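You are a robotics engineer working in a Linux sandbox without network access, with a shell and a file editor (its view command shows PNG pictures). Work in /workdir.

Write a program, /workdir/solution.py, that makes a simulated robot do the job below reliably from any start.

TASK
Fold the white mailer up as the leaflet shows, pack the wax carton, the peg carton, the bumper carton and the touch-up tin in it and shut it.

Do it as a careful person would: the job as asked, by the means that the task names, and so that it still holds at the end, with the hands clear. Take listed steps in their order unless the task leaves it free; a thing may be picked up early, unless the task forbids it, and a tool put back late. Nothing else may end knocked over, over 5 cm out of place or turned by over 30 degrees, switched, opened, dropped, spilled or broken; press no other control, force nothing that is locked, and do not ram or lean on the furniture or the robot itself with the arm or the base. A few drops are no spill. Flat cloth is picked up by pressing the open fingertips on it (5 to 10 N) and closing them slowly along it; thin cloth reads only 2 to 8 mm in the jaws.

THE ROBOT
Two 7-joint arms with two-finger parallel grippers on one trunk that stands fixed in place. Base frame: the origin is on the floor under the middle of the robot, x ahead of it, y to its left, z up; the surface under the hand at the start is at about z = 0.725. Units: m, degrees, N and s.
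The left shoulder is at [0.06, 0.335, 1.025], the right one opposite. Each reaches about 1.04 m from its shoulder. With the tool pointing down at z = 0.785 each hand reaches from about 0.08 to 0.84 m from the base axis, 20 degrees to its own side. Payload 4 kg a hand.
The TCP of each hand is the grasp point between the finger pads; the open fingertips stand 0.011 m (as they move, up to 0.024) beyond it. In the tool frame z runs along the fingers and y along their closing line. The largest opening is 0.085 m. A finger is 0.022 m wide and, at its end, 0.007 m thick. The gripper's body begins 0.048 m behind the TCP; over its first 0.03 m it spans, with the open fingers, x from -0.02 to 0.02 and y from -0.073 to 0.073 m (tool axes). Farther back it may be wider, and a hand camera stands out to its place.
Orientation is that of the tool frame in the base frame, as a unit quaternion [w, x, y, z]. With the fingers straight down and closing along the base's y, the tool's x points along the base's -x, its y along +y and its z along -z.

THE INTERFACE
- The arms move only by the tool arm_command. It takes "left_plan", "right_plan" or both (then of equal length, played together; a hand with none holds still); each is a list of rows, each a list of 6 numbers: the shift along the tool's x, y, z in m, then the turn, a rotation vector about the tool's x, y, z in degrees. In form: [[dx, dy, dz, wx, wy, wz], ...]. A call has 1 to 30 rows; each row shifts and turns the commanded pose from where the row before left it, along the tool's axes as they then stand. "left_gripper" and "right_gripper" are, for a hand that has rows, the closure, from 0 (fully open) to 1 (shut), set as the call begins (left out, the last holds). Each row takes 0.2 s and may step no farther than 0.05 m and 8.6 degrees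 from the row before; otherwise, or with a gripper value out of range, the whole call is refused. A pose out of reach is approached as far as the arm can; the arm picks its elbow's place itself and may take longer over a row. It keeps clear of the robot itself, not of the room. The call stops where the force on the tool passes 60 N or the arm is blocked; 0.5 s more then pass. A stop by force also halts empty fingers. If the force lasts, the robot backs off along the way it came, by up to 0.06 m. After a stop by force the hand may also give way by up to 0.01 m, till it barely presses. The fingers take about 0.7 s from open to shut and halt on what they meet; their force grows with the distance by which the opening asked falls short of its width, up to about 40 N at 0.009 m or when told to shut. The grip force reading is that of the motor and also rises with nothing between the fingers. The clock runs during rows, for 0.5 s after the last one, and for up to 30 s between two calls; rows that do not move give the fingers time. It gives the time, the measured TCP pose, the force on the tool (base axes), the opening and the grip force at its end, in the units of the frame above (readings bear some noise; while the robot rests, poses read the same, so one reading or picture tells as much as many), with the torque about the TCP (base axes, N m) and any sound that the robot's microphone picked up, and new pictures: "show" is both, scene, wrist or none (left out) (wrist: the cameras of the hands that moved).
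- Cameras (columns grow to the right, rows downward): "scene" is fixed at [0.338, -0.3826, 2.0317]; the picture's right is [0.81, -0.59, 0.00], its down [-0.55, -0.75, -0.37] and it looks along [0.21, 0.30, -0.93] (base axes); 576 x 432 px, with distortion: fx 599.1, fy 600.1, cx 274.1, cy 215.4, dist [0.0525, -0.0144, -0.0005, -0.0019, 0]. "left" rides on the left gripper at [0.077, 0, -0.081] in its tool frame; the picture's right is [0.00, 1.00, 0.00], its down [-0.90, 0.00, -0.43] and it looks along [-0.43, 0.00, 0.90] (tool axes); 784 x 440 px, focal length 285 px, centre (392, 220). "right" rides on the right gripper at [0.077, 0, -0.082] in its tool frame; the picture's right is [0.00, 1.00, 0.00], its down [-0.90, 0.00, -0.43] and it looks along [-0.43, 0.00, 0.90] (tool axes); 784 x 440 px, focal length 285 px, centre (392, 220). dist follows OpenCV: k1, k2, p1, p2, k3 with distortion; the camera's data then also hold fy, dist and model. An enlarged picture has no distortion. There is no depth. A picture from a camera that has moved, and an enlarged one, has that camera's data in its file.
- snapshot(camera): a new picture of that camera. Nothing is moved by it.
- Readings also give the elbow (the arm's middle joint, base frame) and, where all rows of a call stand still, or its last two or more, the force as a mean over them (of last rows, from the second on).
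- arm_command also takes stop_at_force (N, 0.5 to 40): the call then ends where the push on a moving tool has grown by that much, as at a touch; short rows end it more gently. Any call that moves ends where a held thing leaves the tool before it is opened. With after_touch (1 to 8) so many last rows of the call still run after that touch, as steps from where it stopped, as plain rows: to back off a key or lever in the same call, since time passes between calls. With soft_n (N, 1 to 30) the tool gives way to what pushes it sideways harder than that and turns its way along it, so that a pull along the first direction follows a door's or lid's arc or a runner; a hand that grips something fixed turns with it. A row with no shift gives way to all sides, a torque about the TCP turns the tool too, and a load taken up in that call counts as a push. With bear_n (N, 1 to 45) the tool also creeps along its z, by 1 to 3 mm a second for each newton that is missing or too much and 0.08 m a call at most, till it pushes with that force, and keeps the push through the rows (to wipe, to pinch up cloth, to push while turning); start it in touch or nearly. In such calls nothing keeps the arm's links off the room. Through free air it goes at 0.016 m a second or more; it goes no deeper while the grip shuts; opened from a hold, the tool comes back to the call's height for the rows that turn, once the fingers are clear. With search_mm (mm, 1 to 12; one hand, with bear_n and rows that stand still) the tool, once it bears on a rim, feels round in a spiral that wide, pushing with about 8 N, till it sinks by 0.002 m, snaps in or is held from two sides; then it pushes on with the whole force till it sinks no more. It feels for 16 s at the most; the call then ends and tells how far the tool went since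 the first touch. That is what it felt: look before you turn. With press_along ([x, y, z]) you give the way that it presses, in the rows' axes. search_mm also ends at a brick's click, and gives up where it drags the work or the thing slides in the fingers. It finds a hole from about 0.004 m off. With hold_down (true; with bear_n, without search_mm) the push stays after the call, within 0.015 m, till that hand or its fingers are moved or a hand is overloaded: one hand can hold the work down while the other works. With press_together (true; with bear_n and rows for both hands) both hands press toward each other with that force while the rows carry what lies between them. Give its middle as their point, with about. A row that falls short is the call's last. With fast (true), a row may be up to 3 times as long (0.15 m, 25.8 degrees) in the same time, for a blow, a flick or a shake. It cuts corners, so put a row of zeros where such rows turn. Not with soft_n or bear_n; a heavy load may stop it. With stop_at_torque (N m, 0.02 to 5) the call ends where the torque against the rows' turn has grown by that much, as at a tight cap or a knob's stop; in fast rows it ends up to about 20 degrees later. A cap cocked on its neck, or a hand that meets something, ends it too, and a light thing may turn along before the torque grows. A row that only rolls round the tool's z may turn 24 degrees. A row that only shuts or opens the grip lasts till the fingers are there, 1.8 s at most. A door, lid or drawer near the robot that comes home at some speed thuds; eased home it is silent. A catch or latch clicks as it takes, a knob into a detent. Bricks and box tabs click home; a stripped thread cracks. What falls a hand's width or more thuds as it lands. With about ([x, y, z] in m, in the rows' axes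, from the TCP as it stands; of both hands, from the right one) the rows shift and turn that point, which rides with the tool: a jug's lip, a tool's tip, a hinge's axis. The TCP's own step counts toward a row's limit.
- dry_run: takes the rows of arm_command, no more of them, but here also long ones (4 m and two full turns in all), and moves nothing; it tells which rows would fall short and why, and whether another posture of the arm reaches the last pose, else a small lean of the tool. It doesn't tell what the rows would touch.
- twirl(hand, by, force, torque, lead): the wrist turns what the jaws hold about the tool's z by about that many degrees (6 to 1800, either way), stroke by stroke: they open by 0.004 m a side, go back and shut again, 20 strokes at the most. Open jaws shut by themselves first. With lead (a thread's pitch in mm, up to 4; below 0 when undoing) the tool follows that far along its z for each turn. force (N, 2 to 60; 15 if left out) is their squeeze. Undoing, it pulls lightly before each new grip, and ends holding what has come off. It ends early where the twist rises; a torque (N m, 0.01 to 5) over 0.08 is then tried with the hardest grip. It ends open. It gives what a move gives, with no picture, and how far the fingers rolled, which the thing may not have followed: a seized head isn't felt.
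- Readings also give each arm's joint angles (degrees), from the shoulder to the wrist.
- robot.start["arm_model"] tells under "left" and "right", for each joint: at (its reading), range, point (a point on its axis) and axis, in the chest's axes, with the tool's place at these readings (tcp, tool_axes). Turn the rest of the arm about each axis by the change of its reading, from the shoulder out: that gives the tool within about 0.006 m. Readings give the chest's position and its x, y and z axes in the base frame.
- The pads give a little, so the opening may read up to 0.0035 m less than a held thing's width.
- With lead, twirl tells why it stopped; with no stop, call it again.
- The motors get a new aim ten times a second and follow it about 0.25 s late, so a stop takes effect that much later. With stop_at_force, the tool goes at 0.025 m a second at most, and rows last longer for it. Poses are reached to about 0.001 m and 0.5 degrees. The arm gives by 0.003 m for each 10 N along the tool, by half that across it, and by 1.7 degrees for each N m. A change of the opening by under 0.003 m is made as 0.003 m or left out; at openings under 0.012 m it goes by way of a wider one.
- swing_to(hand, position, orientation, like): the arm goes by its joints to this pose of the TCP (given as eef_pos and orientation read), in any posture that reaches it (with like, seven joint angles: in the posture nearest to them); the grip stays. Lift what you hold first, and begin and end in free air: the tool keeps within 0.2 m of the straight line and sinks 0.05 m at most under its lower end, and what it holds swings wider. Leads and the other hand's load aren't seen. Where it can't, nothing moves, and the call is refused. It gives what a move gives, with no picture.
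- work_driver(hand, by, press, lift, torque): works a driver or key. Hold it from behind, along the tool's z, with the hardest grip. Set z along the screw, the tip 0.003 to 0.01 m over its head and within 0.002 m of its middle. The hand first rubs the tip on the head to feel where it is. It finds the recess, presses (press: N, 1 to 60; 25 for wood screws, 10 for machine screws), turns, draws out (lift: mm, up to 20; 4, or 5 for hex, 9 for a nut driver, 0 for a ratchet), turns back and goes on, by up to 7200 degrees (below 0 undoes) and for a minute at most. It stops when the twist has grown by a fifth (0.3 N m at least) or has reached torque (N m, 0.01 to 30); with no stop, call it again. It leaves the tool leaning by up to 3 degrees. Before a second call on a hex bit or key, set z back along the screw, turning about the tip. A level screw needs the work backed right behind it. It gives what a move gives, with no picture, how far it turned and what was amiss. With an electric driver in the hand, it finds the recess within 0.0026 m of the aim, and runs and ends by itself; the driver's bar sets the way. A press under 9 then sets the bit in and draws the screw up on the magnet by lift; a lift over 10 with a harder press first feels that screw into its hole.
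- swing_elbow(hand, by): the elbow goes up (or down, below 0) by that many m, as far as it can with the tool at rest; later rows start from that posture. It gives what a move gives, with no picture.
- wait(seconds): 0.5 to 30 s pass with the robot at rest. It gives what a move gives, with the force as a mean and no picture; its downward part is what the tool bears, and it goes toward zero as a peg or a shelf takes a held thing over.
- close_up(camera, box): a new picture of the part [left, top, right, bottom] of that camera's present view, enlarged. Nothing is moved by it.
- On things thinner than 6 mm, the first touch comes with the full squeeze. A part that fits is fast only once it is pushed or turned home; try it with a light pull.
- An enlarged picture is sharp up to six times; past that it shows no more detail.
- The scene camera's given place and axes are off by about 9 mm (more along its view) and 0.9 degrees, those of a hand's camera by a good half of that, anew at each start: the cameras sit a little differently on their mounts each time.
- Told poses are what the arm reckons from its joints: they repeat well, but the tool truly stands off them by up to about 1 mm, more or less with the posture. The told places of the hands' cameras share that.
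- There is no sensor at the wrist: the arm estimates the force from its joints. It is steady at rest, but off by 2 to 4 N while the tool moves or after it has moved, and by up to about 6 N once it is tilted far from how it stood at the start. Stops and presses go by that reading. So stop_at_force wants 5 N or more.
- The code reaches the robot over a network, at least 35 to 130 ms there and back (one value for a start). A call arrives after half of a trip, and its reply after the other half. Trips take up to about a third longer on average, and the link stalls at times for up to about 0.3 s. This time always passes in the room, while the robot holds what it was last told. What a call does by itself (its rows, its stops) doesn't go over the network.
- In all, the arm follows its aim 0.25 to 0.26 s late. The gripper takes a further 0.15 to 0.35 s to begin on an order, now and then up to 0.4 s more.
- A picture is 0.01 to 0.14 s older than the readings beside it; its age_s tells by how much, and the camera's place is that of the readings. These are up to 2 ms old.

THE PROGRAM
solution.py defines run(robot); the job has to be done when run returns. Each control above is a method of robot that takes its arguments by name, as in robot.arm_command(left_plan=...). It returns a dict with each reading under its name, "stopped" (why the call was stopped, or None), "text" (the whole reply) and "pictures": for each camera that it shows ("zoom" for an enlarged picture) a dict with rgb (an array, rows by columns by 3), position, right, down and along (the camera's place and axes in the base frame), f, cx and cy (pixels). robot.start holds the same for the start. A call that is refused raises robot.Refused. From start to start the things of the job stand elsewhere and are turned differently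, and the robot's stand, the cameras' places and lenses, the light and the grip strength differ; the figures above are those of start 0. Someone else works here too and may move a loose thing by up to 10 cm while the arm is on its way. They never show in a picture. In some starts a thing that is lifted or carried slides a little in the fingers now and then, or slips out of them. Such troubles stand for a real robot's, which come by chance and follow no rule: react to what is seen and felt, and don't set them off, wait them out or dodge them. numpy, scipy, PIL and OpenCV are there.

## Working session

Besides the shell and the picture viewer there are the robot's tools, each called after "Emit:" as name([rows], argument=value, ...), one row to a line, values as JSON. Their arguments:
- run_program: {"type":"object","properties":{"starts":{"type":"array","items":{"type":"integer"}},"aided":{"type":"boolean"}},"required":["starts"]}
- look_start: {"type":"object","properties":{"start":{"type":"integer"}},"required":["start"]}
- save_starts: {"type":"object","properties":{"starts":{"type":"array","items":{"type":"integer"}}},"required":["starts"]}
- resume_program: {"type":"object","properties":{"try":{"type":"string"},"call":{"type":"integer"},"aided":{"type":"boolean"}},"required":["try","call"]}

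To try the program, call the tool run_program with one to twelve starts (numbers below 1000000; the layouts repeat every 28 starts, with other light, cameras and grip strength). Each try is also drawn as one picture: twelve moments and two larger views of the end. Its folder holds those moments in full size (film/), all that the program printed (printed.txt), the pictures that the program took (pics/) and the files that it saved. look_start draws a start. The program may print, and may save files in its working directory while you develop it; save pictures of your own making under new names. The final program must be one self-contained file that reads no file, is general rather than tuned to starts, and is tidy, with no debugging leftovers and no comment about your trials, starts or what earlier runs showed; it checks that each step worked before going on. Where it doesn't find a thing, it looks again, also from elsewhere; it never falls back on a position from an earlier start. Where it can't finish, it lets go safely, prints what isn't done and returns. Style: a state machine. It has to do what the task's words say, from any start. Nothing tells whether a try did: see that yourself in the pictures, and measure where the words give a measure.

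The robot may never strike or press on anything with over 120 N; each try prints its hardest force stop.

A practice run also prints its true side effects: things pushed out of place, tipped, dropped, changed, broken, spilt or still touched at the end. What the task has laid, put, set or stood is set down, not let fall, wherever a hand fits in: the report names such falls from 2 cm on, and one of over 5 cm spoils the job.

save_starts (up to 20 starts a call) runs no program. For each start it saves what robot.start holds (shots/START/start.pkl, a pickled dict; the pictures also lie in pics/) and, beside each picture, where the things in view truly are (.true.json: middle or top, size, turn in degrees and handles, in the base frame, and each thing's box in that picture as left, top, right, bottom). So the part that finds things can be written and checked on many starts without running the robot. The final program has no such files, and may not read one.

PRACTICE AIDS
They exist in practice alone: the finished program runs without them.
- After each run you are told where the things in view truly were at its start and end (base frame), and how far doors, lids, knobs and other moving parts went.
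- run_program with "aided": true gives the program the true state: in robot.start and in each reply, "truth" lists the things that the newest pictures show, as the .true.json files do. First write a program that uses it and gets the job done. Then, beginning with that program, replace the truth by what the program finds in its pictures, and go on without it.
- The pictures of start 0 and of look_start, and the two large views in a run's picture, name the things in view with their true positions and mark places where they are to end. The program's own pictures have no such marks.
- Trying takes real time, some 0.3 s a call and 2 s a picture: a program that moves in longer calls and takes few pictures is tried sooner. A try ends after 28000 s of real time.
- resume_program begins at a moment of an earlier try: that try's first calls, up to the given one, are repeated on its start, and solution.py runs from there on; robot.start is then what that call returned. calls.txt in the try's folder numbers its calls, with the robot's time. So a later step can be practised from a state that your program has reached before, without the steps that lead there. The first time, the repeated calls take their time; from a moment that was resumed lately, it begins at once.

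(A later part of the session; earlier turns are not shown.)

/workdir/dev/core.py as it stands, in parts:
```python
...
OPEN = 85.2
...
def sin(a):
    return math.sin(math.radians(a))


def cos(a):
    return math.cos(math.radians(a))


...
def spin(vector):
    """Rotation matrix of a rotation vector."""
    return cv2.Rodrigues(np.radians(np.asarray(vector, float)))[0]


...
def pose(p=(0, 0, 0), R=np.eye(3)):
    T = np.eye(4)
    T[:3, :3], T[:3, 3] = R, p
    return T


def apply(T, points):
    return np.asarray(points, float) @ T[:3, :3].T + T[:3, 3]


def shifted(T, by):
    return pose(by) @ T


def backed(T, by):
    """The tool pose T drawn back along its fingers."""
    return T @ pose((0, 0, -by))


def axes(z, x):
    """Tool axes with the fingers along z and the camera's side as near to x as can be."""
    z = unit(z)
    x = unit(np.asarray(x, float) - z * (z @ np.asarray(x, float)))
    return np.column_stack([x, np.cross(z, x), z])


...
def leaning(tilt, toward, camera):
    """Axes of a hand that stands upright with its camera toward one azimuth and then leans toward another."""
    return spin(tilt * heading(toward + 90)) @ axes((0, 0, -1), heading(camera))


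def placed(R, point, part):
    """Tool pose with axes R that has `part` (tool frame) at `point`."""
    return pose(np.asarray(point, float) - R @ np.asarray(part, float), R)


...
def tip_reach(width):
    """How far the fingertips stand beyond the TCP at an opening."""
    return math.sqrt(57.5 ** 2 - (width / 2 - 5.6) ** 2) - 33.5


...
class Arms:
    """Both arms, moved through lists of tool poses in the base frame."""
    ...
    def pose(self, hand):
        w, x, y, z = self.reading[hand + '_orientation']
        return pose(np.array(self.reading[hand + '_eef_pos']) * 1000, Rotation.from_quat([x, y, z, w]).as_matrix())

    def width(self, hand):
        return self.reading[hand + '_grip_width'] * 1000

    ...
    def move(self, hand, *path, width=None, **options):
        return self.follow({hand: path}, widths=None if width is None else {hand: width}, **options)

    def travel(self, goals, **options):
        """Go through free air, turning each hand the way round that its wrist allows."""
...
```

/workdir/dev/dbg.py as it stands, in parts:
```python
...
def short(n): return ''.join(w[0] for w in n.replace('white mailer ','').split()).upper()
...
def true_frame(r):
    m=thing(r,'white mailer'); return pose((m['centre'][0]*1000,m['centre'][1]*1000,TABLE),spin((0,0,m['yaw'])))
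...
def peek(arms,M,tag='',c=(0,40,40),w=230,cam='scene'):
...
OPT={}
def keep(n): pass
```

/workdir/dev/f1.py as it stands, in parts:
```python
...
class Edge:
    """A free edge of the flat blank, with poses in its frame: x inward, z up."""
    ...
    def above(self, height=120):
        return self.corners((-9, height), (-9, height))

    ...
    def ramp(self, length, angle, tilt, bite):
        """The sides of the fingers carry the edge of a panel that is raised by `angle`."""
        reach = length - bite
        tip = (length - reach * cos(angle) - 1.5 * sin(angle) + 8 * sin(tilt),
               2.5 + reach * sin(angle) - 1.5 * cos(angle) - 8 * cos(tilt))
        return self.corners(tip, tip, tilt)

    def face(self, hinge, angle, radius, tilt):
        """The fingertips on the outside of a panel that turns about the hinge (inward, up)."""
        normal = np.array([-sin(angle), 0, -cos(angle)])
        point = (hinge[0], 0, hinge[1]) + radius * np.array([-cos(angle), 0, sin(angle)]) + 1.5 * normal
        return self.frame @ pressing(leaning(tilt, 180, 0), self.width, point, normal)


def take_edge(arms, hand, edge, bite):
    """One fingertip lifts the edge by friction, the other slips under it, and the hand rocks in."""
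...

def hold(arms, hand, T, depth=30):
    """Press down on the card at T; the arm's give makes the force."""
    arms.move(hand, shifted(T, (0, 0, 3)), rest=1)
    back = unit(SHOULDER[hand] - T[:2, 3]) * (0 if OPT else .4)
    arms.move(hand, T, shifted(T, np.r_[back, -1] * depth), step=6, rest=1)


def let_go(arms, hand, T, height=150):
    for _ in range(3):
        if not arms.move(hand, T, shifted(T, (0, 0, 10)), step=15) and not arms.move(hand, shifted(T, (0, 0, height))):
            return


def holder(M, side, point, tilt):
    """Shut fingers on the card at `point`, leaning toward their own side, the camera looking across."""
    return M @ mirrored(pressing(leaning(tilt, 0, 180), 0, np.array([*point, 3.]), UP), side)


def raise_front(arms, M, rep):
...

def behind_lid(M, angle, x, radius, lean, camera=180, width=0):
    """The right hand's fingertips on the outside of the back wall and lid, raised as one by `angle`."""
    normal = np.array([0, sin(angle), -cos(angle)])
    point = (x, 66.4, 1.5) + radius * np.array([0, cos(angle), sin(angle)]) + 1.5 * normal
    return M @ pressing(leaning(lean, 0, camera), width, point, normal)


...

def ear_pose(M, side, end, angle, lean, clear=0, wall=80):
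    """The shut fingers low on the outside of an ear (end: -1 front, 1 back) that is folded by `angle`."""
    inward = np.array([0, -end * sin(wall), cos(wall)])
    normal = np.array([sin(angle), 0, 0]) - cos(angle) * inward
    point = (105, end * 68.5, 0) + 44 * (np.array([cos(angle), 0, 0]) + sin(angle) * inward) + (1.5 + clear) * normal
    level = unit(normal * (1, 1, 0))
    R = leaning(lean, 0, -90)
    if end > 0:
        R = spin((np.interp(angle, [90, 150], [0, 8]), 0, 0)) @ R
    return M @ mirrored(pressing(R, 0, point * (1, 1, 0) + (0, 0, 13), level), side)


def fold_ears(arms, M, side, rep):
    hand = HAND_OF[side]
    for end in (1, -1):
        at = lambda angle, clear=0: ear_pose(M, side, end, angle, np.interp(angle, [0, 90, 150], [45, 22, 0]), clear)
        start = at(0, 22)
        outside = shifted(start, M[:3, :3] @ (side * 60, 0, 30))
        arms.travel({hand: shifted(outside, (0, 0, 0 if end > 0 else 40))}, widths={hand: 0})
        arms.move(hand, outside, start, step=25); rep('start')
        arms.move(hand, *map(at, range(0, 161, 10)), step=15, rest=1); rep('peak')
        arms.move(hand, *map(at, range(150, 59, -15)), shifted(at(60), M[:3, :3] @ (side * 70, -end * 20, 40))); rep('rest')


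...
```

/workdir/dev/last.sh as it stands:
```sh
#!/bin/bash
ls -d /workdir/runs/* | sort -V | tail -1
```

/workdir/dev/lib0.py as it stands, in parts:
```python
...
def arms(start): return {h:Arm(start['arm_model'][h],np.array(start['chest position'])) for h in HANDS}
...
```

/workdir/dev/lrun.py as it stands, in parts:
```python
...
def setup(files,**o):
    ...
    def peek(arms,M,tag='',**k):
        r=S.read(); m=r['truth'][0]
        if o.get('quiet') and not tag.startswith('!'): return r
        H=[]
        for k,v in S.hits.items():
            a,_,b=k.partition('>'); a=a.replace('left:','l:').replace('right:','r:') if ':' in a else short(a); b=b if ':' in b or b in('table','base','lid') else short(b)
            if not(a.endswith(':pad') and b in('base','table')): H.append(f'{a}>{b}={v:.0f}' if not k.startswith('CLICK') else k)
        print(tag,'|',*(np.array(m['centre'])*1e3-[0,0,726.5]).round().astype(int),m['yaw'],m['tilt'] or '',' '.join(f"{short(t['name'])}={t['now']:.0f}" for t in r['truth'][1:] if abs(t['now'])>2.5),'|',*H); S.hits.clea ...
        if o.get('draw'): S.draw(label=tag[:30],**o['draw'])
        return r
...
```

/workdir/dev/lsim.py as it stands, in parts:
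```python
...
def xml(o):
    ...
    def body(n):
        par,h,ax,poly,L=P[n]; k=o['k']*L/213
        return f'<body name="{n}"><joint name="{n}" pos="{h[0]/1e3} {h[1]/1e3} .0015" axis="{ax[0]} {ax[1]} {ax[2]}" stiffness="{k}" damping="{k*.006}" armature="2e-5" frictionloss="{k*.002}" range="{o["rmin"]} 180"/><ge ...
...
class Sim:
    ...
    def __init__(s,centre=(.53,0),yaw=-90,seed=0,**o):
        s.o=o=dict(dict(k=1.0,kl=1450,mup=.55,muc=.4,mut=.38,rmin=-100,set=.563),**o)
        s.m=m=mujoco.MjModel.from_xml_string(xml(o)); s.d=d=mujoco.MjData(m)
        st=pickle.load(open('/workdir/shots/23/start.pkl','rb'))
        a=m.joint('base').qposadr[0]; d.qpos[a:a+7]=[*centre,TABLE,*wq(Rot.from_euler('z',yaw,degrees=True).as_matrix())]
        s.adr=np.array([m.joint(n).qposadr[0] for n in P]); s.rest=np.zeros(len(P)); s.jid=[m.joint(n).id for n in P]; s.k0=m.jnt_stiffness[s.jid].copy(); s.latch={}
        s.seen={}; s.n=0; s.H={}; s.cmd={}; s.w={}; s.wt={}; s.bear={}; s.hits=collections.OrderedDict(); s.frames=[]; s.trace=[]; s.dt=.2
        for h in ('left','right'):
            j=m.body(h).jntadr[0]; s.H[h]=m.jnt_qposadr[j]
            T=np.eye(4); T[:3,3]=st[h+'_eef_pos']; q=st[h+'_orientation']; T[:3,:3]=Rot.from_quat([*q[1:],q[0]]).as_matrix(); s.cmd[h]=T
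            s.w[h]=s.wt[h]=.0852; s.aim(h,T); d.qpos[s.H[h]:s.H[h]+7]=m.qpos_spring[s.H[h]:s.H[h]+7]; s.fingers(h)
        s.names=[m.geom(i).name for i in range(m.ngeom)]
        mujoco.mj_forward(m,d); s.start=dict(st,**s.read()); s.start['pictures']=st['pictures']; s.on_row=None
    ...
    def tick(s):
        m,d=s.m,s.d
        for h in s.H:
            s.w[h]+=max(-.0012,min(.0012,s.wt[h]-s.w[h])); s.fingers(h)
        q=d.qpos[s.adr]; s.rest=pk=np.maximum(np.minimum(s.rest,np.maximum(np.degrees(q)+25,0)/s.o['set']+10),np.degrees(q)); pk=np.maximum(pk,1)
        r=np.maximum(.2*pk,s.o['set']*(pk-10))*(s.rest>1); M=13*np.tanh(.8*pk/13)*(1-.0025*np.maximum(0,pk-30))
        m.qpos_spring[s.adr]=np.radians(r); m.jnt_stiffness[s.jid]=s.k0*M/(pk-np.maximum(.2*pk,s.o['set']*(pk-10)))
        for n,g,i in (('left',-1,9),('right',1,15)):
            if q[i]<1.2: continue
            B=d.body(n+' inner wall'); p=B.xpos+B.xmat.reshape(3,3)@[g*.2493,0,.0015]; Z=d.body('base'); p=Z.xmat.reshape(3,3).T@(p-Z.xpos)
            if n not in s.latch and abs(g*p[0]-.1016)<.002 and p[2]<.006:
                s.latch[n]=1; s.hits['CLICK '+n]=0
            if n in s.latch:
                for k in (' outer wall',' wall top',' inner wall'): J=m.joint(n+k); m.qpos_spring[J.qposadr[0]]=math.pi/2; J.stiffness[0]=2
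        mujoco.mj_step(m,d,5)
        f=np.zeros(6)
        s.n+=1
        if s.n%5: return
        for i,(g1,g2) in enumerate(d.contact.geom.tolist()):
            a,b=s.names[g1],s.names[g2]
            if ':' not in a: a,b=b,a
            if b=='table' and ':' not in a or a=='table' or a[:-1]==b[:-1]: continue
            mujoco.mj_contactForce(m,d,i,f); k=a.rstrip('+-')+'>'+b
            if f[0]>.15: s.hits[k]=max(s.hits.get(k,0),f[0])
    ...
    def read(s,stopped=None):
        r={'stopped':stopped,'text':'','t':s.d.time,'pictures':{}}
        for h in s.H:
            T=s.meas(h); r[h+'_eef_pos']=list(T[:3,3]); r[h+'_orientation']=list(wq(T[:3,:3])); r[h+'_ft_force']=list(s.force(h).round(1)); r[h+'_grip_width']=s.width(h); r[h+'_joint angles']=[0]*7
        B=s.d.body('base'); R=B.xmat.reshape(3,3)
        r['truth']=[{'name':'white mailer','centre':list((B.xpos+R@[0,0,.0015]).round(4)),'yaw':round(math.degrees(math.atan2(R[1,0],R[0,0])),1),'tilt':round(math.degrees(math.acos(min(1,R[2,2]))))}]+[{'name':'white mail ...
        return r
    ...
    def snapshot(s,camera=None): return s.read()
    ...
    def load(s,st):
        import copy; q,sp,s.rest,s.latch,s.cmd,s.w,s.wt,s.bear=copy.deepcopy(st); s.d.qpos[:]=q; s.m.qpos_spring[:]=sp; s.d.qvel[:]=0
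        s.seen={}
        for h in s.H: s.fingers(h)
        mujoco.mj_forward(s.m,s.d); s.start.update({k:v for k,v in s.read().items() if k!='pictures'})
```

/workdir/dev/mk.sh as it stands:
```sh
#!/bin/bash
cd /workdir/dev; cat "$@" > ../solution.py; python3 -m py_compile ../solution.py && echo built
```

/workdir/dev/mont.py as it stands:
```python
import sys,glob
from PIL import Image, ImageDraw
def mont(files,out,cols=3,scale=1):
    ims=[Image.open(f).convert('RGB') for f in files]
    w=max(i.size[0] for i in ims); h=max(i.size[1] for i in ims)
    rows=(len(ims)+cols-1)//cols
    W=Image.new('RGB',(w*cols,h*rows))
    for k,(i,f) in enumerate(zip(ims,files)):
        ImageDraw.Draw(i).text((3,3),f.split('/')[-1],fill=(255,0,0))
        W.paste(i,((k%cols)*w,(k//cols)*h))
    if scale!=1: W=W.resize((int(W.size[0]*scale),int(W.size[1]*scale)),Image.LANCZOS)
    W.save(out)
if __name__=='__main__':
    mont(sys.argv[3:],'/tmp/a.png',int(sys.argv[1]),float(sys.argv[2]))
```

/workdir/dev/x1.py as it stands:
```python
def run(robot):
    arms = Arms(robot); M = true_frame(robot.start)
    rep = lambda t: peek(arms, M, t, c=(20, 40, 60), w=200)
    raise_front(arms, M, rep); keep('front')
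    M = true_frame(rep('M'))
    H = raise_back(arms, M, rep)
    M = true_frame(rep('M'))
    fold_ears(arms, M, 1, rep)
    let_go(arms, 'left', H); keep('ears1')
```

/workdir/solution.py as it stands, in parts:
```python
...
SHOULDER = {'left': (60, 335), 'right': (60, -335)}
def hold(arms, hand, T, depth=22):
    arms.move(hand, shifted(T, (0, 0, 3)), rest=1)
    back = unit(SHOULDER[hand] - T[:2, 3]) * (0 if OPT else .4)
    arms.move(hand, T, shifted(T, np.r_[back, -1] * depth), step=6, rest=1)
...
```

```bash
cd /workdir/dev; python3 - <<'E'
s=open('f1.py').read()
a=s.index('def behind_lid'); b=s.index('def ear_pose')
s=s[:a]+'''def lid_frame(wall, lid=0):
    """Where the flat lid's points are once the back wall and the lid's own crease are folded."""
    hinge = lambda y, angle: pose((0, y, 1.5), spin((angle, 0, 0))) @ pose((0, -y, -1.5))
    return hinge(66.4, wall) @ hinge(134.3, lid)


def raise_back(arms, M, rep):
    edge = Edge(M, (156.6, 214), 180, 26)
    H = holder(M, -1, (70, -5), 25)
    arms.travel({'left': shifted(H, (0, 0, 150)), 'right': edge.above()}, widths={'left': 0, 'right': edge.width})
    hold(arms, 'left', H); rep('held')
    take_edge(arms, 'right', edge, 5); rep('edge')
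    def under(angle, lean, roll, depth):
        R = spin((roll, 0, 0)) @ leaning(lean, 0, 180)
        return M @ placed(R, apply(lid_frame(angle), (154, 218, 1.5)), (11, 0, tip_reach(edge.width) - depth))
    way = [(10, 32, 5, 10), (14, 42, 10, 15), (20, 52, 16, 20), (30, 60, 24, 24), (45, 65, 32, 26), (60, 65, 42, 26), (80, 65, 58, 26), (105, 65, 76, 26)]
    arms.move('right', *[under(*k) for k in way[:4]], step=8, turn=5); rep('30')
    arms.move('right', *[under(*k) for k in way[4:]], step=15); rep('105')
    arms.move('right', *[under(*k) for k in way[:3:-1]], under(35, 65, 28, 26), backed(under(35, 65, 28, 26), 70)); rep('rest')
    let_go(arms, 'left', H, 100)
    H = holder(M, -1, (215, 0), 25)
    grip = pose((148, 216, 5), axes((-cos(15) * cos(10), -sin(15), -sin(10)), (0, 1, 0)))
    wing = lambda wall, lid=0: M @ lid_frame(wall, lid) @ grip
    arms.travel({'left': shifted(H, (0, 0, 100)), 'right': backed(wing(46), 60)}, widths={'right': OPEN})
    hold(arms, 'left', H, 24)
    arms.move('right', wing(46), step=15); rep('at wing')
    arms.move('right', wing(46), width=0, rest=3); rep(f'shut {arms.width("right"):.1f}')
    arms.move('right', *map(wing, range(53, 131, 7)), step=25); rep('130')
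    arms.move('right', *[wing(t, 130 - t) for t in (136, 142, 148)], rest=2); rep('peak')
    arms.move('right', *[wing(*k) for k in np.linspace((148, -18), (92, -55), 12)], rest=1); rep('lid back')
    arms.move('right', wing(85, -40), wing(77, -25))
    arms.move('right', wing(77, -25), width=OPEN, rest=3)
    arms.move('right', backed(wing(77, -25), 70)); rep('rest')
    return H


'''+s[b:]
open('f1.py','w').write(s)
E
python3 lrun.py "draw=dict(az=-50,el=25,c=(60,50,90),span=620,size=(270,200)),cols=6,centre=(.53,0)" core.py dbg.py f1.py x1.py
```

```text
held | 530 0 0 -90.0   |
edge | 533 0 0 -91.1  FW=12 | l:pad>FW=8
peak | 534 1 0 -91.5  FW=145 LFE=-7 RFE=-7 | l:pad>FW=10 ROW>RFE=11 LOW>LFE=11 LFE>base=47 RFE>base=47
rest | 534 1 0 -91.6  FW=76 | LFE>base=43 RFE>base=43 l:pad>FW=9 LOW>LFE=10 ROW>RFE=10
M | 534 1 0 -91.6  FW=76 |
held | 534 1 0 -91.6  FW=76 |
edge | 535 2 0 -90.9  FW=76 RLW=6 | r:pad>RLW=5
30 | 535 2 0 -90.4  FW=76 BW=16 L=8 RLW=24 | r:pad>RLW=3
105 | 531 0 0 -92.7  FW=76 BW=89 L=10 RLW=29 | r:pad>RLW=5 l:coupler>lid=3 l:vision>TF=0
rest | 530 0 0 -93.3  FW=76 BW=38 RLW=12 | l:coupler>lid=3 r:pad>RLW=3 l:vision>TF=1
at wing | 530 0 0 -93.3  FW=76 BW=38 RLW=12 | l:pad>LIW=15
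shut 12.0 | 531 0 0 -93.1  FW=76 BW=40 L=5 RLW=8 | l:pad>LIW=16 r:spring>RLW=13 r:pad>RLW=30
130 | 522 -2 2 -95.2 1 FW=76 BW=97 L=36 LOW=-5 RLW=23 | r:spring>RLW=42 r:pad>RLW=72 l:pad>LIW=16
peak | 522 -2 0 -95.2  FW=76 BW=108 L=28 RLW=24 | r:pad>RLW=15 r:spring>RLW=16 l:pad>LIW=16 ROW>RFE=3 ROW>RBE=2
lid back | 524 -1 3 -94.7 2 FW=76 BW=35 L=14 RLW=29 | r:pad>RLW=8 l:pad>LIW=15 LOW>LBE=1 LOW>LFE=2
rest | 525 -1 0 -94.4  FW=76 BW=50 L=14 RLW=12 | LOW>LFE=2 r:pad>RLW=4 l:pad>LIW=15 r:spring>RLW=4 LOW>LBE=0
M | 525 -1 0 -94.4  FW=76 BW=50 L=14 RLW=12 |
start | 524 7 0 -94.3  FW=76 BW=42 L=14 RBE=-3 RLW=12 | l:pad>LIW=16 r:back>RBE=25
peak | 523 8 2 -94.5 1 FW=76 BW=39 L=14 RBE=141 RLW=12 | r:back>RBE=23 l:pad>LIW=16 r:pad>RBE=4 r:spring>RBE=16 r:coupler>RBE=18 r:knuckle>RBE=4
rest | 524 7 0 -94.3  FW=76 BW=50 L=14 RBE=74 RLW=12 | r:pad>RBE=1 l:pad>LIW=15 r:back>RBE=1 r:spring>RBE=8
start | 524 7 0 -94.3  FW=76 BW=50 L=14 RBE=74 RLW=12 | l:pad>LIW=15
peak | 525 7 0 -94.0  FW=66 BW=50 L=14 RFE=155 RBE=74 RLW=12 | l:pad>LIW=15 r:pad>RFE=1 r:back>RFE=1 r:coupler>RFE=3 r:spring>RFE=2
rest | 525 7 0 -94.0  FW=76 BW=50 L=14 RFE=82 RBE=74 RLW=12 | r:spring>RFE=1 l:pad>LIW=15 r:coupler>RFE=1
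sim 91 real 15
```

```bash
cd /workdir/dev; python3 - <<'E'
import json,glob,numpy as np
for s in range(28):
    T={}
    for f in glob.glob(f'/workdir/shots/{s}/pics/*.true.json'):
        for t in json.load(open(f))['things']: T[t['name']]=t
    m=T.get('white mailer')
    if not m: print(s,'no'); continue
    c=np.array(m['centre'][:2]); a=np.radians(m['yaw']); R=np.array([[np.cos(a),np.sin(a)],[-np.sin(a),np.cos(a)]])
    if abs(m['yaw']+90)<12: print(s,m['centre'][:2],m['yaw'],*[f"{n[:3]}{((R@(np.array(T[n]['centre'][:2])-c))*1000).round().astype(int)}" for n in ('wax carton','peg carton','bumper carton','touch-up tin') if n in T])
E
sed -i 's/grip = pose((148, 216, 5)/grip = pose((158, 219, 7)/' f1.py; sed -i 's/H = holder(M, -1, (70, -5), 25)/H = holder(M, -1, (70, -10), 25)/' f1.py
python3 lrun.py "centre=(.53,0)" core.py dbg.py f1.py x1.py | sed -n 9,24p
```

```text
3 [0.614, -0.044] -81.0 wax[-392   52] peg[-255  175] bum[377  50] tou[ 287 -115]
4 [0.554, -0.059] -98.0 wax[-347   79] peg[-288  252] bum[280 106] tou[218 207]
10 [0.538, 0.1] -100.0 wax[-387  104] peg[-232  213] bum[227 192] tou[302  76]
12 [0.548, -0.125] -88.0 wax[-265  196] peg[-315  369] bum[256 176] tou[392  45]
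15 [0.515, -0.077] -93.0 wax[-259  289] peg[-336  136] bum[243 185] tou[377 141]
17 [0.577, 0.045] -94.0 wax[-296  124] peg[-352  -58] bum[231 220] tou[359 181]
19 [0.571, -0.002] -98.0 wax[-317  158] peg[-381  -48] bum[332 210] tou[304  90]
23 [0.572, -0.053] -88.0 wax[-336  192] peg[-220  152] bum[270 113] tou[253 282]
24 [0.596, -0.004] -85.0 wax[-404   86] peg[-346  -22] bum[372  11] tou[241 120]
25 [0.541, 0.033] -87.0 wax[-248  259] peg[-290  115] bum[216 156] tou[350  46]
105 | 531 0 0 -92.5  FW=76 BW=92 L=7 RLW=25 | r:pad>RLW=3 l:vision>TF=0
rest | 530 0 0 -92.9  FW=76 BW=40 RLW=11 | r:pad>RLW=5 l:vision>TF=1
at wing | 530 0 0 -92.9  FW=76 BW=40 RLW=11 | l:pad>LIW=15
shut 0.8 | 531 0 0 -92.8  FW=76 BW=40 L=6 RLW=10 | l:pad>LIW=16 r:pad>RLW=55
130 | 534 1 0 -92.1  FW=76 BW=122 L=8 RLW=11 | r:pad>RLW=71 l:pad>LIW=17
peak | 536 2 0 -91.7  FW=76 BW=138 L=-6 RLW=12 | r:pad>RLW=59 l:pad>LIW=16 LBE>base=7 RBE>base=7 LOW>LBE=4 ROW>RBE=4
lid back | 509 12 10 -98.0 4 FW=76 BW=48 L=-10 RLW=4 | LBE>base=6 RBE>base=6 r:pad>RLW=64 LOW>LBE=7 ROW>RBE=4 l:pad>LIW=16 LOW>LFE=6
rest | 521 8 0 -95.1  FW=76 BW=63 RLW=11 | r:pad>RLW=56 l:pad>LIW=16 LOW>LFE=6
M | 521 8 0 -95.1  FW=76 BW=63 RLW=11 |
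start | 521 8 0 -95.1  FW=76 BW=63 RLW=11 | l:pad>LIW=15
peak | 523 9 2 -94.6 1 FW=76 BW=47 RBE=146 RLW=62 | l:pad>LIW=15 r:pad>RBE=3 r:knuckle>RBE=1 r:spring>RBE=3 r:coupler>RLW=2 r:coupler>RBE=4 r:back>RBE=1 r:box>RLW=5 LOW>LFE=3 r:pad>ROW=2 LOW>LBE=1
rest | 524 8 0 -94.4  FW=76 BW=61 RBE=76 RLW=62 | r:pad>RBE=1 l:pad>LIW=15 r:back>RBE=1 r:spring>RBE=7
start | 524 8 0 -94.4  FW=76 BW=61 RBE=76 RLW=62 | l:pad>LIW=15
peak | 524 8 0 -94.2  FW=71 BW=61 RFE=163 RBE=76 RLW=62 | l:pad>LIW=15 r:knuckle>RFE=1 r:pad>RFE=2 r:coupler>RFE=7 RFE>base=2 r:spring>RFE=2
rest | 524 8 0 -94.3  FW=76 BW=61 RFE=87 RBE=76 RLW=62 | r:spring>RFE=1 r:pad>RFE=1 l:pad>LIW=15 r:coupler>RFE=1
sim 91 real 15
```

```bash
cd /workdir/dev; python3 - <<'E'
s=open('f1.py').read()
a=s.index("    arms.move('right', *[wing(*k) for k in np.linspace((148"); b=s.index('    return H')
s=s[:a]+'''    arms.move('right', *[wing(*k) for k in np.linspace((148, -18), (78, -4), 11)], rest=1); rep('back')
    arms.move('right', wing(78, -4), width=50, rest=3)
    arms.move('right', backed(wing(78, -4), 70)); rep('rest')
'''+s[b:]
open('f1.py','w').write(s)
E
python3 lrun.py "centre=(.53,0)" core.py dbg.py f1.py x1.py | sed -n 13,24p; ./mk.sh core.py dbg.py f1.py x1.py
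```

```text
130 | 534 1 0 -92.1  FW=76 BW=122 L=8 RLW=11 | r:pad>RLW=71 l:pad>LIW=17
peak | 536 2 0 -91.7  FW=76 BW=138 L=-6 RLW=12 | r:pad>RLW=59 l:pad>LIW=16 LBE>base=7 RBE>base=7 LOW>LBE=4 ROW>RBE=4
back | 536 4 0 -91.5  FW=76 BW=73 RLW=10 | LBE>base=6 RBE>base=6 r:pad>RLW=66 LOW>LBE=4 ROW>RBE=4 l:pad>LIW=17
rest | 536 4 0 -91.5  FW=76 BW=67 L=3 RLW=11 | r:pad>RLW=4 l:pad>LIW=15
M | 536 4 0 -91.5  FW=76 BW=67 L=3 RLW=11 |
start | 536 4 0 -91.5  FW=76 BW=67 L=3 RLW=11 | l:pad>LIW=15
peak | 537 5 3 -91.2 1 FW=76 BW=51 RBE=148 RLW=62 | l:pad>LIW=15 r:pad>RBE=5 r:knuckle>RBE=2 r:coupler>RLW=5 r:spring>RBE=3 r:coupler>RBE=4 r:driver>RLW=2 r:box>RLW=3 LOW>LFE=1 LOW>LBE=1 r:back>RBE=1
rest | 538 5 0 -90.9  FW=76 BW=59 RBE=78 RLW=62 | r:pad>RBE=1 l:pad>LIW=15 r:back>RBE=1 r:spring>RBE=7
start | 538 4 0 -90.9  FW=76 BW=59 RBE=78 RLW=62 | l:pad>LIW=15
peak | 539 5 0 -90.7  FW=71 BW=59 RFE=162 RBE=78 RLW=62 | l:pad>LIW=15 r:knuckle>RFE=1 r:pad>RFE=2 r:coupler>RFE=6 RFE>base=2 r:spring>RFE=1
rest | 538 5 0 -90.8  FW=76 BW=59 RFE=86 RBE=78 RLW=62 | r:spring>RFE=1 r:pad>RFE=1 l:pad>LIW=15 r:coupler>RFE=1
sim 88 real 13
built
```

Emit:
run_program(starts=[15], aided=true)

```text
start 15: the program ran to its end; ended at 113 s after 69 calls; force stops 0; side effects: none; picture: runs/021_start15/film.png
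truly, at the start (base frame, m): white mailer middle [0.515, -0.077, 0.726], turned -93.0 degrees; wax carton middle [0.817, 0.167, 0.733], turned 60.0 degrees; white mailer inside top [0.519, -0.077, 0.728], turned -93.0 degrees; peg carton middle [0.668, 0.251, 0.735], turned 107.0 degrees; bumper carton middle [0.687, -0.329, 0.734], turned 91.0 degrees; touch-up tin middle [0.636, -0.461, 0.737], turned 106.0 degrees; white mailer right inner wall middle [0.502, -0.293, 0.726], turned to 0.0 degrees (shut 90.0, open 0.0); white mailer right wall top middle [0.505, -0.256, 0.726], turned to 0.0 degrees (shut 90.0, open 0.0); white mailer right outer wall middle [0.507, -0.219, 0.726], turned to 0.0 degrees (shut 90.0, open 0.0); white mailer right back ear middle [0.606, -0.217, 0.726], turned to 0.0 degrees (shut 90.0, open 0.0); white mailer right front ear middle [0.408, -0.205, 0.726], turned to 0.0 degrees (shut 90.0, open 0.0); white mailer right lid wing middle [0.708, -0.211, 0.726], turned to 0.0 degrees (shut 90.0, open 0.0); white mailer left front ear middle [0.424, 0.064, 0.726], turned to -0.0 degrees (shut 90.0, open 0.0); white mailer left outer wall middle [0.524, 0.066, 0.726], turned to 0.0 degrees (shut 90.0, open 0.0); white mailer left wall top middle [0.526, 0.103, 0.726], turned to 0.0 degrees (shut 90.0, open 0.0); white mailer left inner wall middle [0.528, 0.14, 0.726], turned to 0.0 degrees (shut 90.0, open 0.0)
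truly, at the end (base frame, m): white mailer middle [0.519, -0.076, 0.731], turned -93.0 degrees; wax carton middle [0.817, 0.167, 0.733], turned 60.0 degrees; white mailer inside top [0.523, -0.076, 0.732], turned -93.0 degrees; peg carton middle [0.668, 0.251, 0.735], turned 107.0 degrees; bumper carton middle [0.687, -0.329, 0.734], turned 91.0 degrees; touch-up tin middle [0.636, -0.461, 0.737], turned 106.0 degrees; white mailer right inner wall middle [0.507, -0.292, 0.731], turned to -0.0 degrees (shut 90.0, open 0.0); white mailer right wall top middle [0.509, -0.255, 0.731], turned to -0.0 degrees (shut 90.0, open 0.0); white mailer right outer wall middle [0.511, -0.218, 0.731], turned to 0.1 degrees (shut 90.0, open 0.0); white mailer right front ear middle [0.46, -0.182, 0.778], turned to 80.9 degrees (shut 90.0, open 0.0); white mailer right back ear middle [0.61, -0.216, 0.727], turned to -0.0 degrees (shut 90.0, open 0.0); white mailer left inner wall middle [0.531, 0.141, 0.731], turned to 0.3 degrees (shut 90.0, open 0.0); white mailer left wall top middle [0.529, 0.104, 0.731], turned to 0.0 degrees (shut 90.0, open 0.0); white mailer left front ear middle [0.443, 0.064, 0.764], turned to -9.4 degrees (shut 90.0, open 0.0); white mailer left outer wall middle [0.527, 0.067, 0.731], turned to 0.0 degrees (shut 90.0, open 0.0); white mailer left back ear middle [0.625, 0.054, 0.727], turned to -0.0 degrees (shut 90.0, open 0.0)
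truly, parts that move: white mailer right inner wall turns from 90 (shut) to 0 (open) degrees: 0 at the start, 0 to 0 on the way, -0 at the end; white mailer right wall top turns from 90 (shut) to 0 (open) degrees: 0 at the start, 0 to 0 on the way, -0 at the end; white mailer right outer wall turns from 90 (shut) to 0 (open) degrees: 0 at the start, 0 to 0.1 on the way, 0.1 at the end; white mailer right back ear turns from 90 (shut) to 0 (open) degrees: 0 at the start, 0 to 0 on the way, -0 at the end; white mailer right front ear turns from 90 (shut) to 0 (open) degrees: 0 at the start, -27.5 to 156.8 on the way, 80.9 at the end; white mailer right lid wing turns from 90 (shut) to 0 (open) degrees: 0 at the start, 0 to 38.6 on the way, 22.5 at the end; white mailer left front ear turns from 90 (shut) to 0 (open) degrees: -0 at the start, -27.5 to -0 on the way, -9.4 at the end; white mailer left outer wall turns from 90 (shut) to 0 (open) degrees: 0 at the start, -0.4 to 0.1 on the way, 0 at the end
```

```bash
cd /workdir; d=$(dev/last.sh); cut -c1-260 $d/log.txt; python3 dev/mont.py 4 0.62 $(ls $d/pics/*zoom.png | sed -n '3p;7,14p;16p;18p;21p')
```

```text
held | 515 -77 0 -93 0   | lag r[4.5, -10.0, -29.3] F [ 0 -1  1] [-1  3 54]
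edge | 517 -76 0 -94 0 FW=10.8  | lag l[1.4, 4.3, 2.1] r[4.5, -10.3, -29.3] F [-1 -4  0] [-1  3 53]
peak | 517 -76 0 -94 0 FW=147.0 LFE=-27.5 RFE=-27.5  | lag l[-0.9, 6.7, -3.7] r[4.5, -10.5, -29.3] F [  0 -11  11] [-1  4 53]
rest | 517 -76 1 -94 0 FW=75.7 LFE=-9.9 RFE=-9.9  | lag l[0.2, -0.5, 1.3] F [-1 -1  1] [-1  1  2]
M | 517 -76 1 -94 0 FW=75.7 LFE=-9.9 RFE=-9.9  | lag l[0.2, -0.5, 1.3] F [-1 -1  1] [-1  1  2]
held | 517 -76 0 -94 0 LFE=-9.9 FW=75.7  | lag l[-5.0, -8.5, -29.2] F [-1  0 49] [-1  2  0]
edge | 517 -76 0 -94 0 RLW=7.7 LFE=-9.9 FW=75.7 BW=1.6 L=0.6  | lag l[-4.9, -8.5, -29.2] r[-5.2, -1.1, 0.2] F [-2  0 49] [7 3 3]
30 | 519 -76 0 -93 0 RLW=38.6 LFE=-9.9 FW=75.6 BW=11.3 L=7.0  | lag l[-4.5, -8.8, -29.2] F [-2  0 49] [1 4 0]
105 | 519 -76 0 -93 0 LFE=-9.9 FW=75.6 BW=4.1  | lag l[-4.5, -8.7, -29.2] F [-2  0 50] [0 3 2]
rest | 519 -76 0 -93 0 LFE=-9.9 FW=75.6 RLW=22.5 BW=4.1  | lag l[-4.6, -8.7, -29.1] F [-3  0 51] [0 4 2]
at wing | 519 -76 1 -93 0 RLW=22.5 LFE=-9.9 L=-0.8  | lag l[-1.9, -8.2, -23.1] F [ 1  1 47] [1 2 2]
shut 0.0 | 519 -76 1 -93 0 RLW=22.5 LFE=-9.9 L=-0.8  | lag l[-1.9, -8.2, -23.1] F [ 1  0 48] [0 3 1]
130 | 519 -76 1 -93 0 RFE=-9.9 LFE=-9.9  | lag l[-1.9, -8.2, -23.1] F [ 1  0 48] [1 3 2]
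peak | 519 -76 1 -93 0 RFE=-9.9 LFE=-9.9 FW=75.5  | lag l[-1.9, -8.2, -23.1] F [ 1  0 48] [2 2 3]
back | 519 -76 1 -93 0 LFE=-9.9 RLW=22.5  | lag l[-1.9, -8.2, -23.1] F [ 1  0 47] [0 2 1]
rest | 519 -76 1 -93 0 LFE=-9.9 RLW=22.5  | lag l[-1.9, -8.2, -23.1] F [ 0  1 48] [0 4 2]
M | 519 -76 1 -93 0 LFE=-9.9 RLW=22.5  | lag l[-1.9, -8.2, -23.1] F [ 0  1 48] [0 4 2]
start | 519 -76 1 -93 0 RLW=22.5 LFE=-9.9  | lag l[-2.1, -8.2, -23.1] F [ 1  1 47] [1 4 1]
peak | 519 -76 1 -93 0 BW=4.5 LFE=-9.9 FW=75.5 RFE=-9.9  | lag l[-2.1, -8.2, -23.1] F [ 1  1 47] [ 2  2 -1]
rest | 519 -76 1 -93 0 LFE=-9.9 RFE=-9.9  | lag l[-2.1, -8.2, -23.1] F [ 0  1 48] [0 3 0]
start | 519 -76 1 -93 0 RFE=-9.9 LFE=-9.9 FW=75.5  | lag l[-2.1, -8.2, -23.1] r[1.1, 0.7, -0.5] F [ 1  0 47] [0 2 1]
peak | 519 -76 1 -93 0 RFE=156.8 FW=71.0 LFE=-9.9  | lag l[-2.1, -8.2, -23.1] F [ 1  1 47] [1 3 0]
rest | 519 -76 1 -93 0 RFE=81.0 LFE=-9.4  | lag l[-2.1, -8.2, -23.1] r[0.0, 0.2, -1.1] F [ 1  1 48] [0 2 1]
```

View /tmp/a.png

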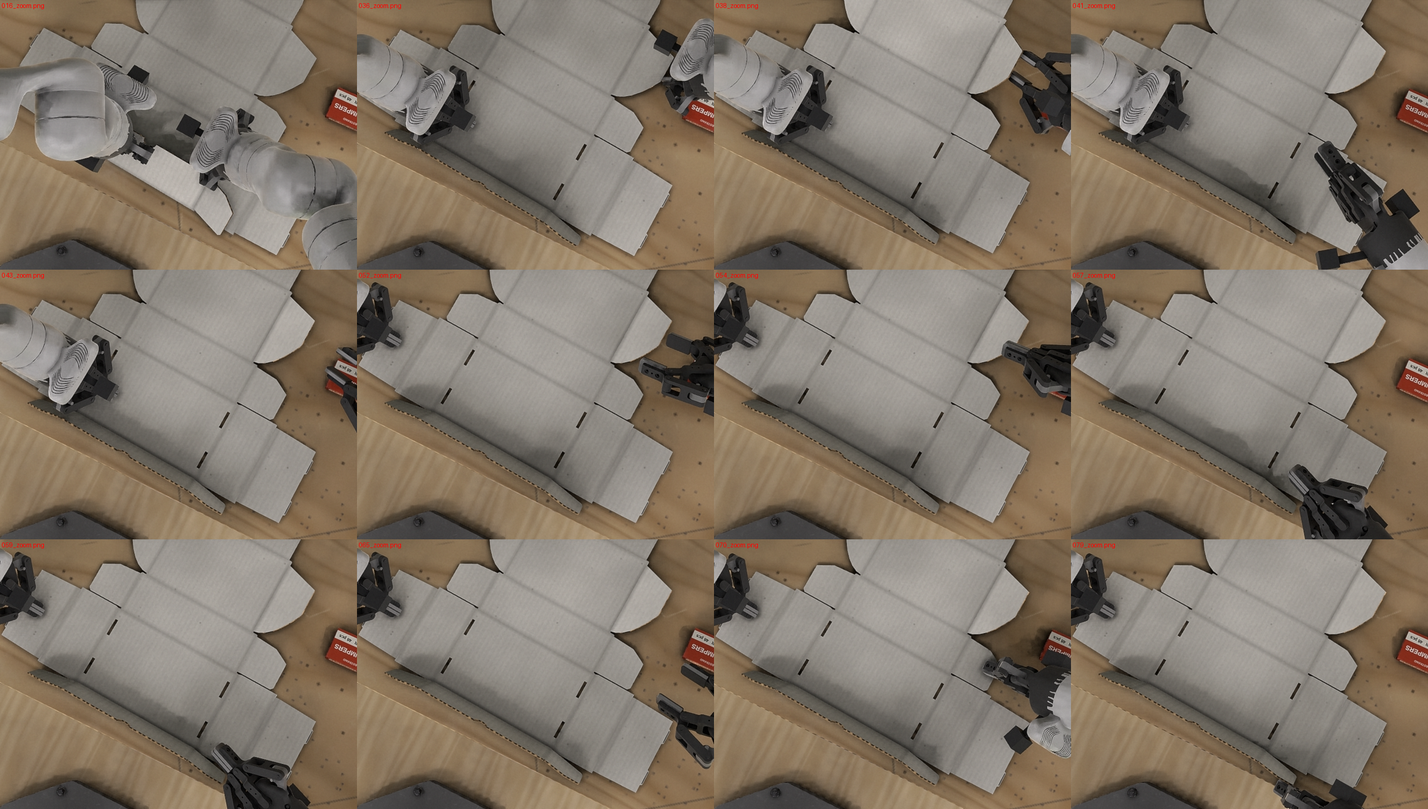

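```bash
cd /workdir/dev; python3 - <<'E'
s=open('f1.py').read()
a=s.index('def raise_back'); b=s.index('def ear_pose')
s=s[:a]+'''def wing_grip(wall, lid, wing):
    """The right hand's grip on the lid's right wing, at these three folds."""
    return lid_frame(wall, lid) @ pose((97, 216, 1.5), spin((0, -wing, 0))) @ pose((62, 2, 0), axes((-cos(10), -sin(10), 0), (0, 1, 0)))


def raise_back(arms, M, rep):
    edge, length = Edge(M, (156.6, 215), 180, 26), 59.6
    H = holder(M, -1, (55, 190), 30)
    arms.travel({'left': shifted(H, (0, 0, 150)), 'right': edge.above()}, widths={'left': 0, 'right': edge.width})
    hold(arms, 'left', H); rep('held')
    take_edge(arms, 'right', edge, 5); rep('edge')
    arms.move('right', *[edge.ramp(length, *k) for k in ((20, 28, 6), (25, 32, 6), (30, 35, 5), (40, 35, 5), (55, 35, 4))], step=4, turn=4)
    arms.move('right', *[edge.face((length, 1.5), t, 46, 30) for t in (60, 70, 80, 88)], rest=1); rep('88')
    arms.move('right', *[edge.face((length, 1.5), t, r, 30) for t, r in ((70, 46), (45, 50), (45, 100))]); rep('rest')
    let_go(arms, 'left', H, 100)
    H = holder(M, -1, (70, -10), 25)
    at = lambda *k: M @ wing_grip(*k)
    arms.travel({'left': shifted(H, (0, 0, 100)), 'right': backed(at(0, 0, 55), 60)}, widths={'right': 50})
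    hold(arms, 'left', H)
    arms.move('right', at(0, 0, 55), step=15); rep('at wing')
    arms.move('right', at(0, 0, 55), width=0, rest=3); rep(f'shut {arms.width("right"):.1f}')
    bent = lambda wall: np.interp(wall, [10, 90, 140], [55, 15, 0])
    arms.move('right', *[at(t, 0, bent(t)) for t in range(5, 46, 5)], step=20); rep('45')
    arms.move('right', *[at(t, -3, bent(t)) for t in range(51, 100, 6)], step=20); rep('99')
    arms.move('right', *[at(t, 0, 20) for t in range(92, 47, -7)], step=25); rep('50')
    let_go(arms, 'left', H, 100)
    H = holder(M, -1, (215, 0), 25)
    arms.travel({'left': shifted(H, (0, 0, 100))})
    hold(arms, 'left', H); rep('held')
    arms.move('right', *[at(t, -4, min(20, bent(t))) for t in range(53, 131, 7)], step=25); rep('130')
    arms.move('right', *[at(t, 126 - t, 0) for t in (136, 142, 148)], rest=2); rep('peak')
    arms.move('right', *[at(*k) for k in np.linspace((148, -22, 0), (78, -4, 10), 11)], rest=1); rep('back')
    arms.move('right', at(78, -4, 10), width=50, rest=3)
    arms.move('right', backed(at(78, -4, 10), 70)); rep('rest')
    return H


'''+s[b:]
s=s.replace("def hold(arms, hand, T, depth=30)","def hold(arms, hand, T, depth=22)")
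s=s.replace("R = spin((np.interp(angle, [90, 150], [0, 8]), 0, 0)) @ R","R = spin((np.interp(angle, [10, 60], [0, 16]), 0, 0)) @ R")
s=s.replace("np.interp(angle, [0, 90, 150], [45, 22, 0])","np.interp(angle, [0, 40, 90, 150], [52, 50, 32, 5])")
open('f1.py','w').write(s)
s=open('lsim.py').read()
s=s.replace("k=o['k']*L/213","k=o['k']*L/213*(.7 if 'wing' in n else 1)")
s=s.replace("r=np.maximum(.2*pk,s.o['set']*(pk-10))*(s.rest>1)","s.lo=np.minimum(s.lo,np.degrees(q)); r=np.maximum(.2*pk,s.set*(pk-10))*(s.rest>1)")
s=s.replace("s.o['set']*(pk-10)))","s.set*(pk-10)))").replace("/s.o['set']+10","/s.set+10")
s=s.replace("s.seen={}; s.n=0;","s.set=np.array([.75 if 'wing' in n else o['set'] for n in P]); s.lo=np.zeros(len(P)); s.seen={}; s.n=0;")
open('lsim.py','w').write(s)
s=open('lrun.py').read()
s=s.replace("""f"{short(t['name'])}={t['now']:.0f}" for t in r['truth'][1:] if abs(t['now'])>2.5),'|',*H); S.hits.clear()""",
"""f"{short(t['name'])}={t['now']:.0f}"+(f'({lo:.0f})' if lo<min(t['now'],was)-4 else '') for t,lo,was in zip(r['truth'][1:],S.lo,g.setdefault('WAS',S.lo*0)) if abs(t['now']-was)>1.5 or lo<was-4 or tag=='M' and abs(t['now'])>2),'|',*H); S.hits.clear(); S.lo=np.array([t['now'] for t in r['truth'][1:]]); g['WAS']=S.lo.copy()""")
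open('lrun.py','w').write(s)
E
python3 lrun.py "centre=(.53,0)" core.py dbg.py f1.py x1.py | sed -n 5,34p
```

```text
M | 535 1 0 -91.9  FW=76 |
held | 535 1 0 -91.9   | l:pad>lid=14
edge | 535 2 0 -91.8  RLW=14 | l:pad>lid=14 r:pad>RLW=7
88 | 535 2 0 -91.8  RLW=86 | l:pad>lid=15 r:pad>RLW=3
rest | 535 2 0 -91.8  RLW=57 | l:pad>lid=15 r:pad>RLW=1
at wing | 535 2 0 -91.8   | l:pad>lid=12
shut 2.3 | 535 2 0 -91.9  RLW=55 | r:pad>RLW=23
45 | 534 2 0 -91.8  BW=41 L=4 RLW=38 | r:pad>RLW=40
99 | 533 4 0 -92.0  BW=93 L=3 RLW=13 | r:pad>RLW=57 l:coupler>lid=2
50 | 537 5 0 -90.3  BW=50 L=0 RLW=22 | r:pad>RLW=59
held | 516 -16 46 -77.7 42 BW=42 RLW=38 | r:pad>RLW=49
130 | 492 -21 0 -77.9  BW=40 | r:coupler>RFE=0
peak | 492 -21 0 -77.9   |
back | 492 -21 0 -77.9   |
rest | 492 -21 0 -77.9   |
M | 492 -21 0 -77.9  FW=76 BW=41 RLW=38 |
start | 483 1 0 -77.8   |
peak | 478 3 0 -80.3   | r:back>RBE=0 r:pad>RBE=0
rest | 478 3 0 -80.3   |
start | 478 3 0 -80.3   |
peak | 478 3 0 -80.3   |
rest | 478 3 0 -80.3   |
sim 97 real 12
```

```bash
cd /workdir/dev; python3 - <<'E'
s=open('f1.py').read()
s=s.replace("""    arms.move('right', *[at(t, 0, 20) for t in range(92, 47, -7)], step=25); rep('50')
""","""    arms.move('right', *[at(t, 0, 25) for t in range(94, 44, -7)], step=25)
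    arms.move('right', at(45, 0, 25), width=70, rest=2); rep('45')
""")
s=s.replace("""    hold(arms, 'left', H); rep('held')
    arms.move('right', *[at(t, -4, min(20, bent(t))) for t in range(53, 131, 7)], step=25); rep('130')""",
"""    hold(arms, 'left', H); rep('held')
    arms.move('right', at(45, 0, 25), width=0, rest=3); rep(f'shut {arms.width("right"):.1f}')
    arms.move('right', *[at(t, -4, min(25, bent(t))) for t in range(53, 131, 7)], step=25); rep('130')""")
open('f1.py','w').write(s)
E
python3 lrun.py "centre=(.53,0)" core.py dbg.py f1.py x1.py | sed -n 13,34p; ./mk.sh core.py dbg.py f1.py x1.py
```

```text
99 | 533 4 0 -92.0  BW=93 L=3 RLW=13 | r:pad>RLW=57 l:coupler>lid=2
45 | 536 4 0 -90.5  BW=40 L=0 RLW=38 | r:pad>RLW=58
held | 536 4 0 -90.5   | l:pad>LIW=14
shut 1.9 | 539 4 0 -89.9  BW=43 RLW=27 | l:pad>LIW=14 r:pad>RLW=40
130 | 530 8 0 -91.8  BW=124 RLW=4 | r:pad>RLW=66 l:pad>LIW=15
peak | 531 9 0 -91.6  BW=138 L=-10 | r:pad>RLW=57 l:pad>LIW=15 ROW>RBE=3 LBE>base=5 RBE>base=5 LOW>LBE=3
back | 528 10 0 -92.2  BW=71 L=3 RLW=10 | LBE>base=4 RBE>base=4 r:pad>RLW=56 LOW>LBE=2 ROW>RBE=2 l:pad>LIW=15
rest | 529 10 0 -92.2  BW=67 L=1 RLW=26 | r:pad>RLW=5 l:pad>LIW=14
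M | 529 10 0 -92.2  FW=76 BW=67 RLW=26 |
start | 529 10 0 -92.2   | l:pad>LIW=14
peak | 527 10 0 -92.7  BW=63 RBE=158 | l:pad>LIW=14 r:pad>RBE=2 r:back>RBE=2 r:box>RLW=2
rest | 527 10 0 -92.6  BW=67 RBE=84 | r:pad>RBE=1 l:pad>LIW=14 r:back>RBE=0
start | 527 10 0 -92.6   | l:pad>LIW=14
peak | 529 10 0 -92.1  FW=70 RFE=159 | l:pad>LIW=14 r:pad>RFE=2 r:back>RFE=2 r:coupler>RFE=2 r:spring>RFE=2
rest | 529 10 0 -92.1  FW=76(65) RFE=84 | r:spring>RFE=1 r:pad>RFE=1 l:pad>LIW=14 r:coupler>RFE=1 r:back>RFE=0
sim 98 real 16
built
```

```bash
cd /workdir/dev; sed -n 18,30p ../runs/021_start15/calls.txt | cut -c1-130; cat > x1.py <<'E'
def run(robot):
    arms = Arms(robot); M = true_frame(robot.snapshot(camera='scene'))
    rep = lambda t: peek(arms, M, t, c=(20, 40, 60), w=200)
    if OPT and not OPT.get('load'): raise_front(arms, M, rep); keep('front'); M = true_frame(rep('M'))
    H = raise_back(arms, M, rep)
    M = true_frame(rep('M'))
    fold_ears(arms, M, 1, rep)
    let_go(arms, 'left', H); keep('ears1')
E
./mk.sh core.py dbg.py f1.py x1.py
```

```text
18 36.8 s close_up
19 36.9 s close_up
20 41.5 s arm_command
21 43.0 s arm_command
22 45.2 s arm_command
23 45.3 s close_up
24 47.5 s arm_command
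25 48.4 s arm_command
26 49.8 s arm_command
27 53.6 s arm_command
28 53.7 s close_up
29 56.7 s arm_command
30 56.8 s close_up
built
```

```bash
cd /workdir/dev; sed -n 1,19p ../runs/021_start15/calls.txt | cut -c1-60 | tr '\n' ';'; ls ../runs/021_start15/pics/*zoom.png | head -8 | xargs -n1 basename | tr '\n' ' '
```

```text
1 5.0 s arm_command;2 6.6 s arm_command;3 8.8 s arm_command;4 8.8 s snapshot;5 8.9 s close_up;6 10.5 s arm_command;7 11.8 s arm_command;8 13.3 s arm_command;9 16.7 s arm_command;10 16.8 s close_up;11 23.5 s arm_command;12 28.5 s arm_command;13 28.6 s close_up;14 32.4 s arm_command;15 33.8 s arm_command;16 35.1 s arm_command;17 36.7 s arm_command;18 36.8 s close_up;19 36.9 s close_up;006_zoom.png 012_zoom.png 016_zoom.png 023_zoom.png 024_zoom.png 029_zoom.png 036_zoom.png 038_zoom.png 
```

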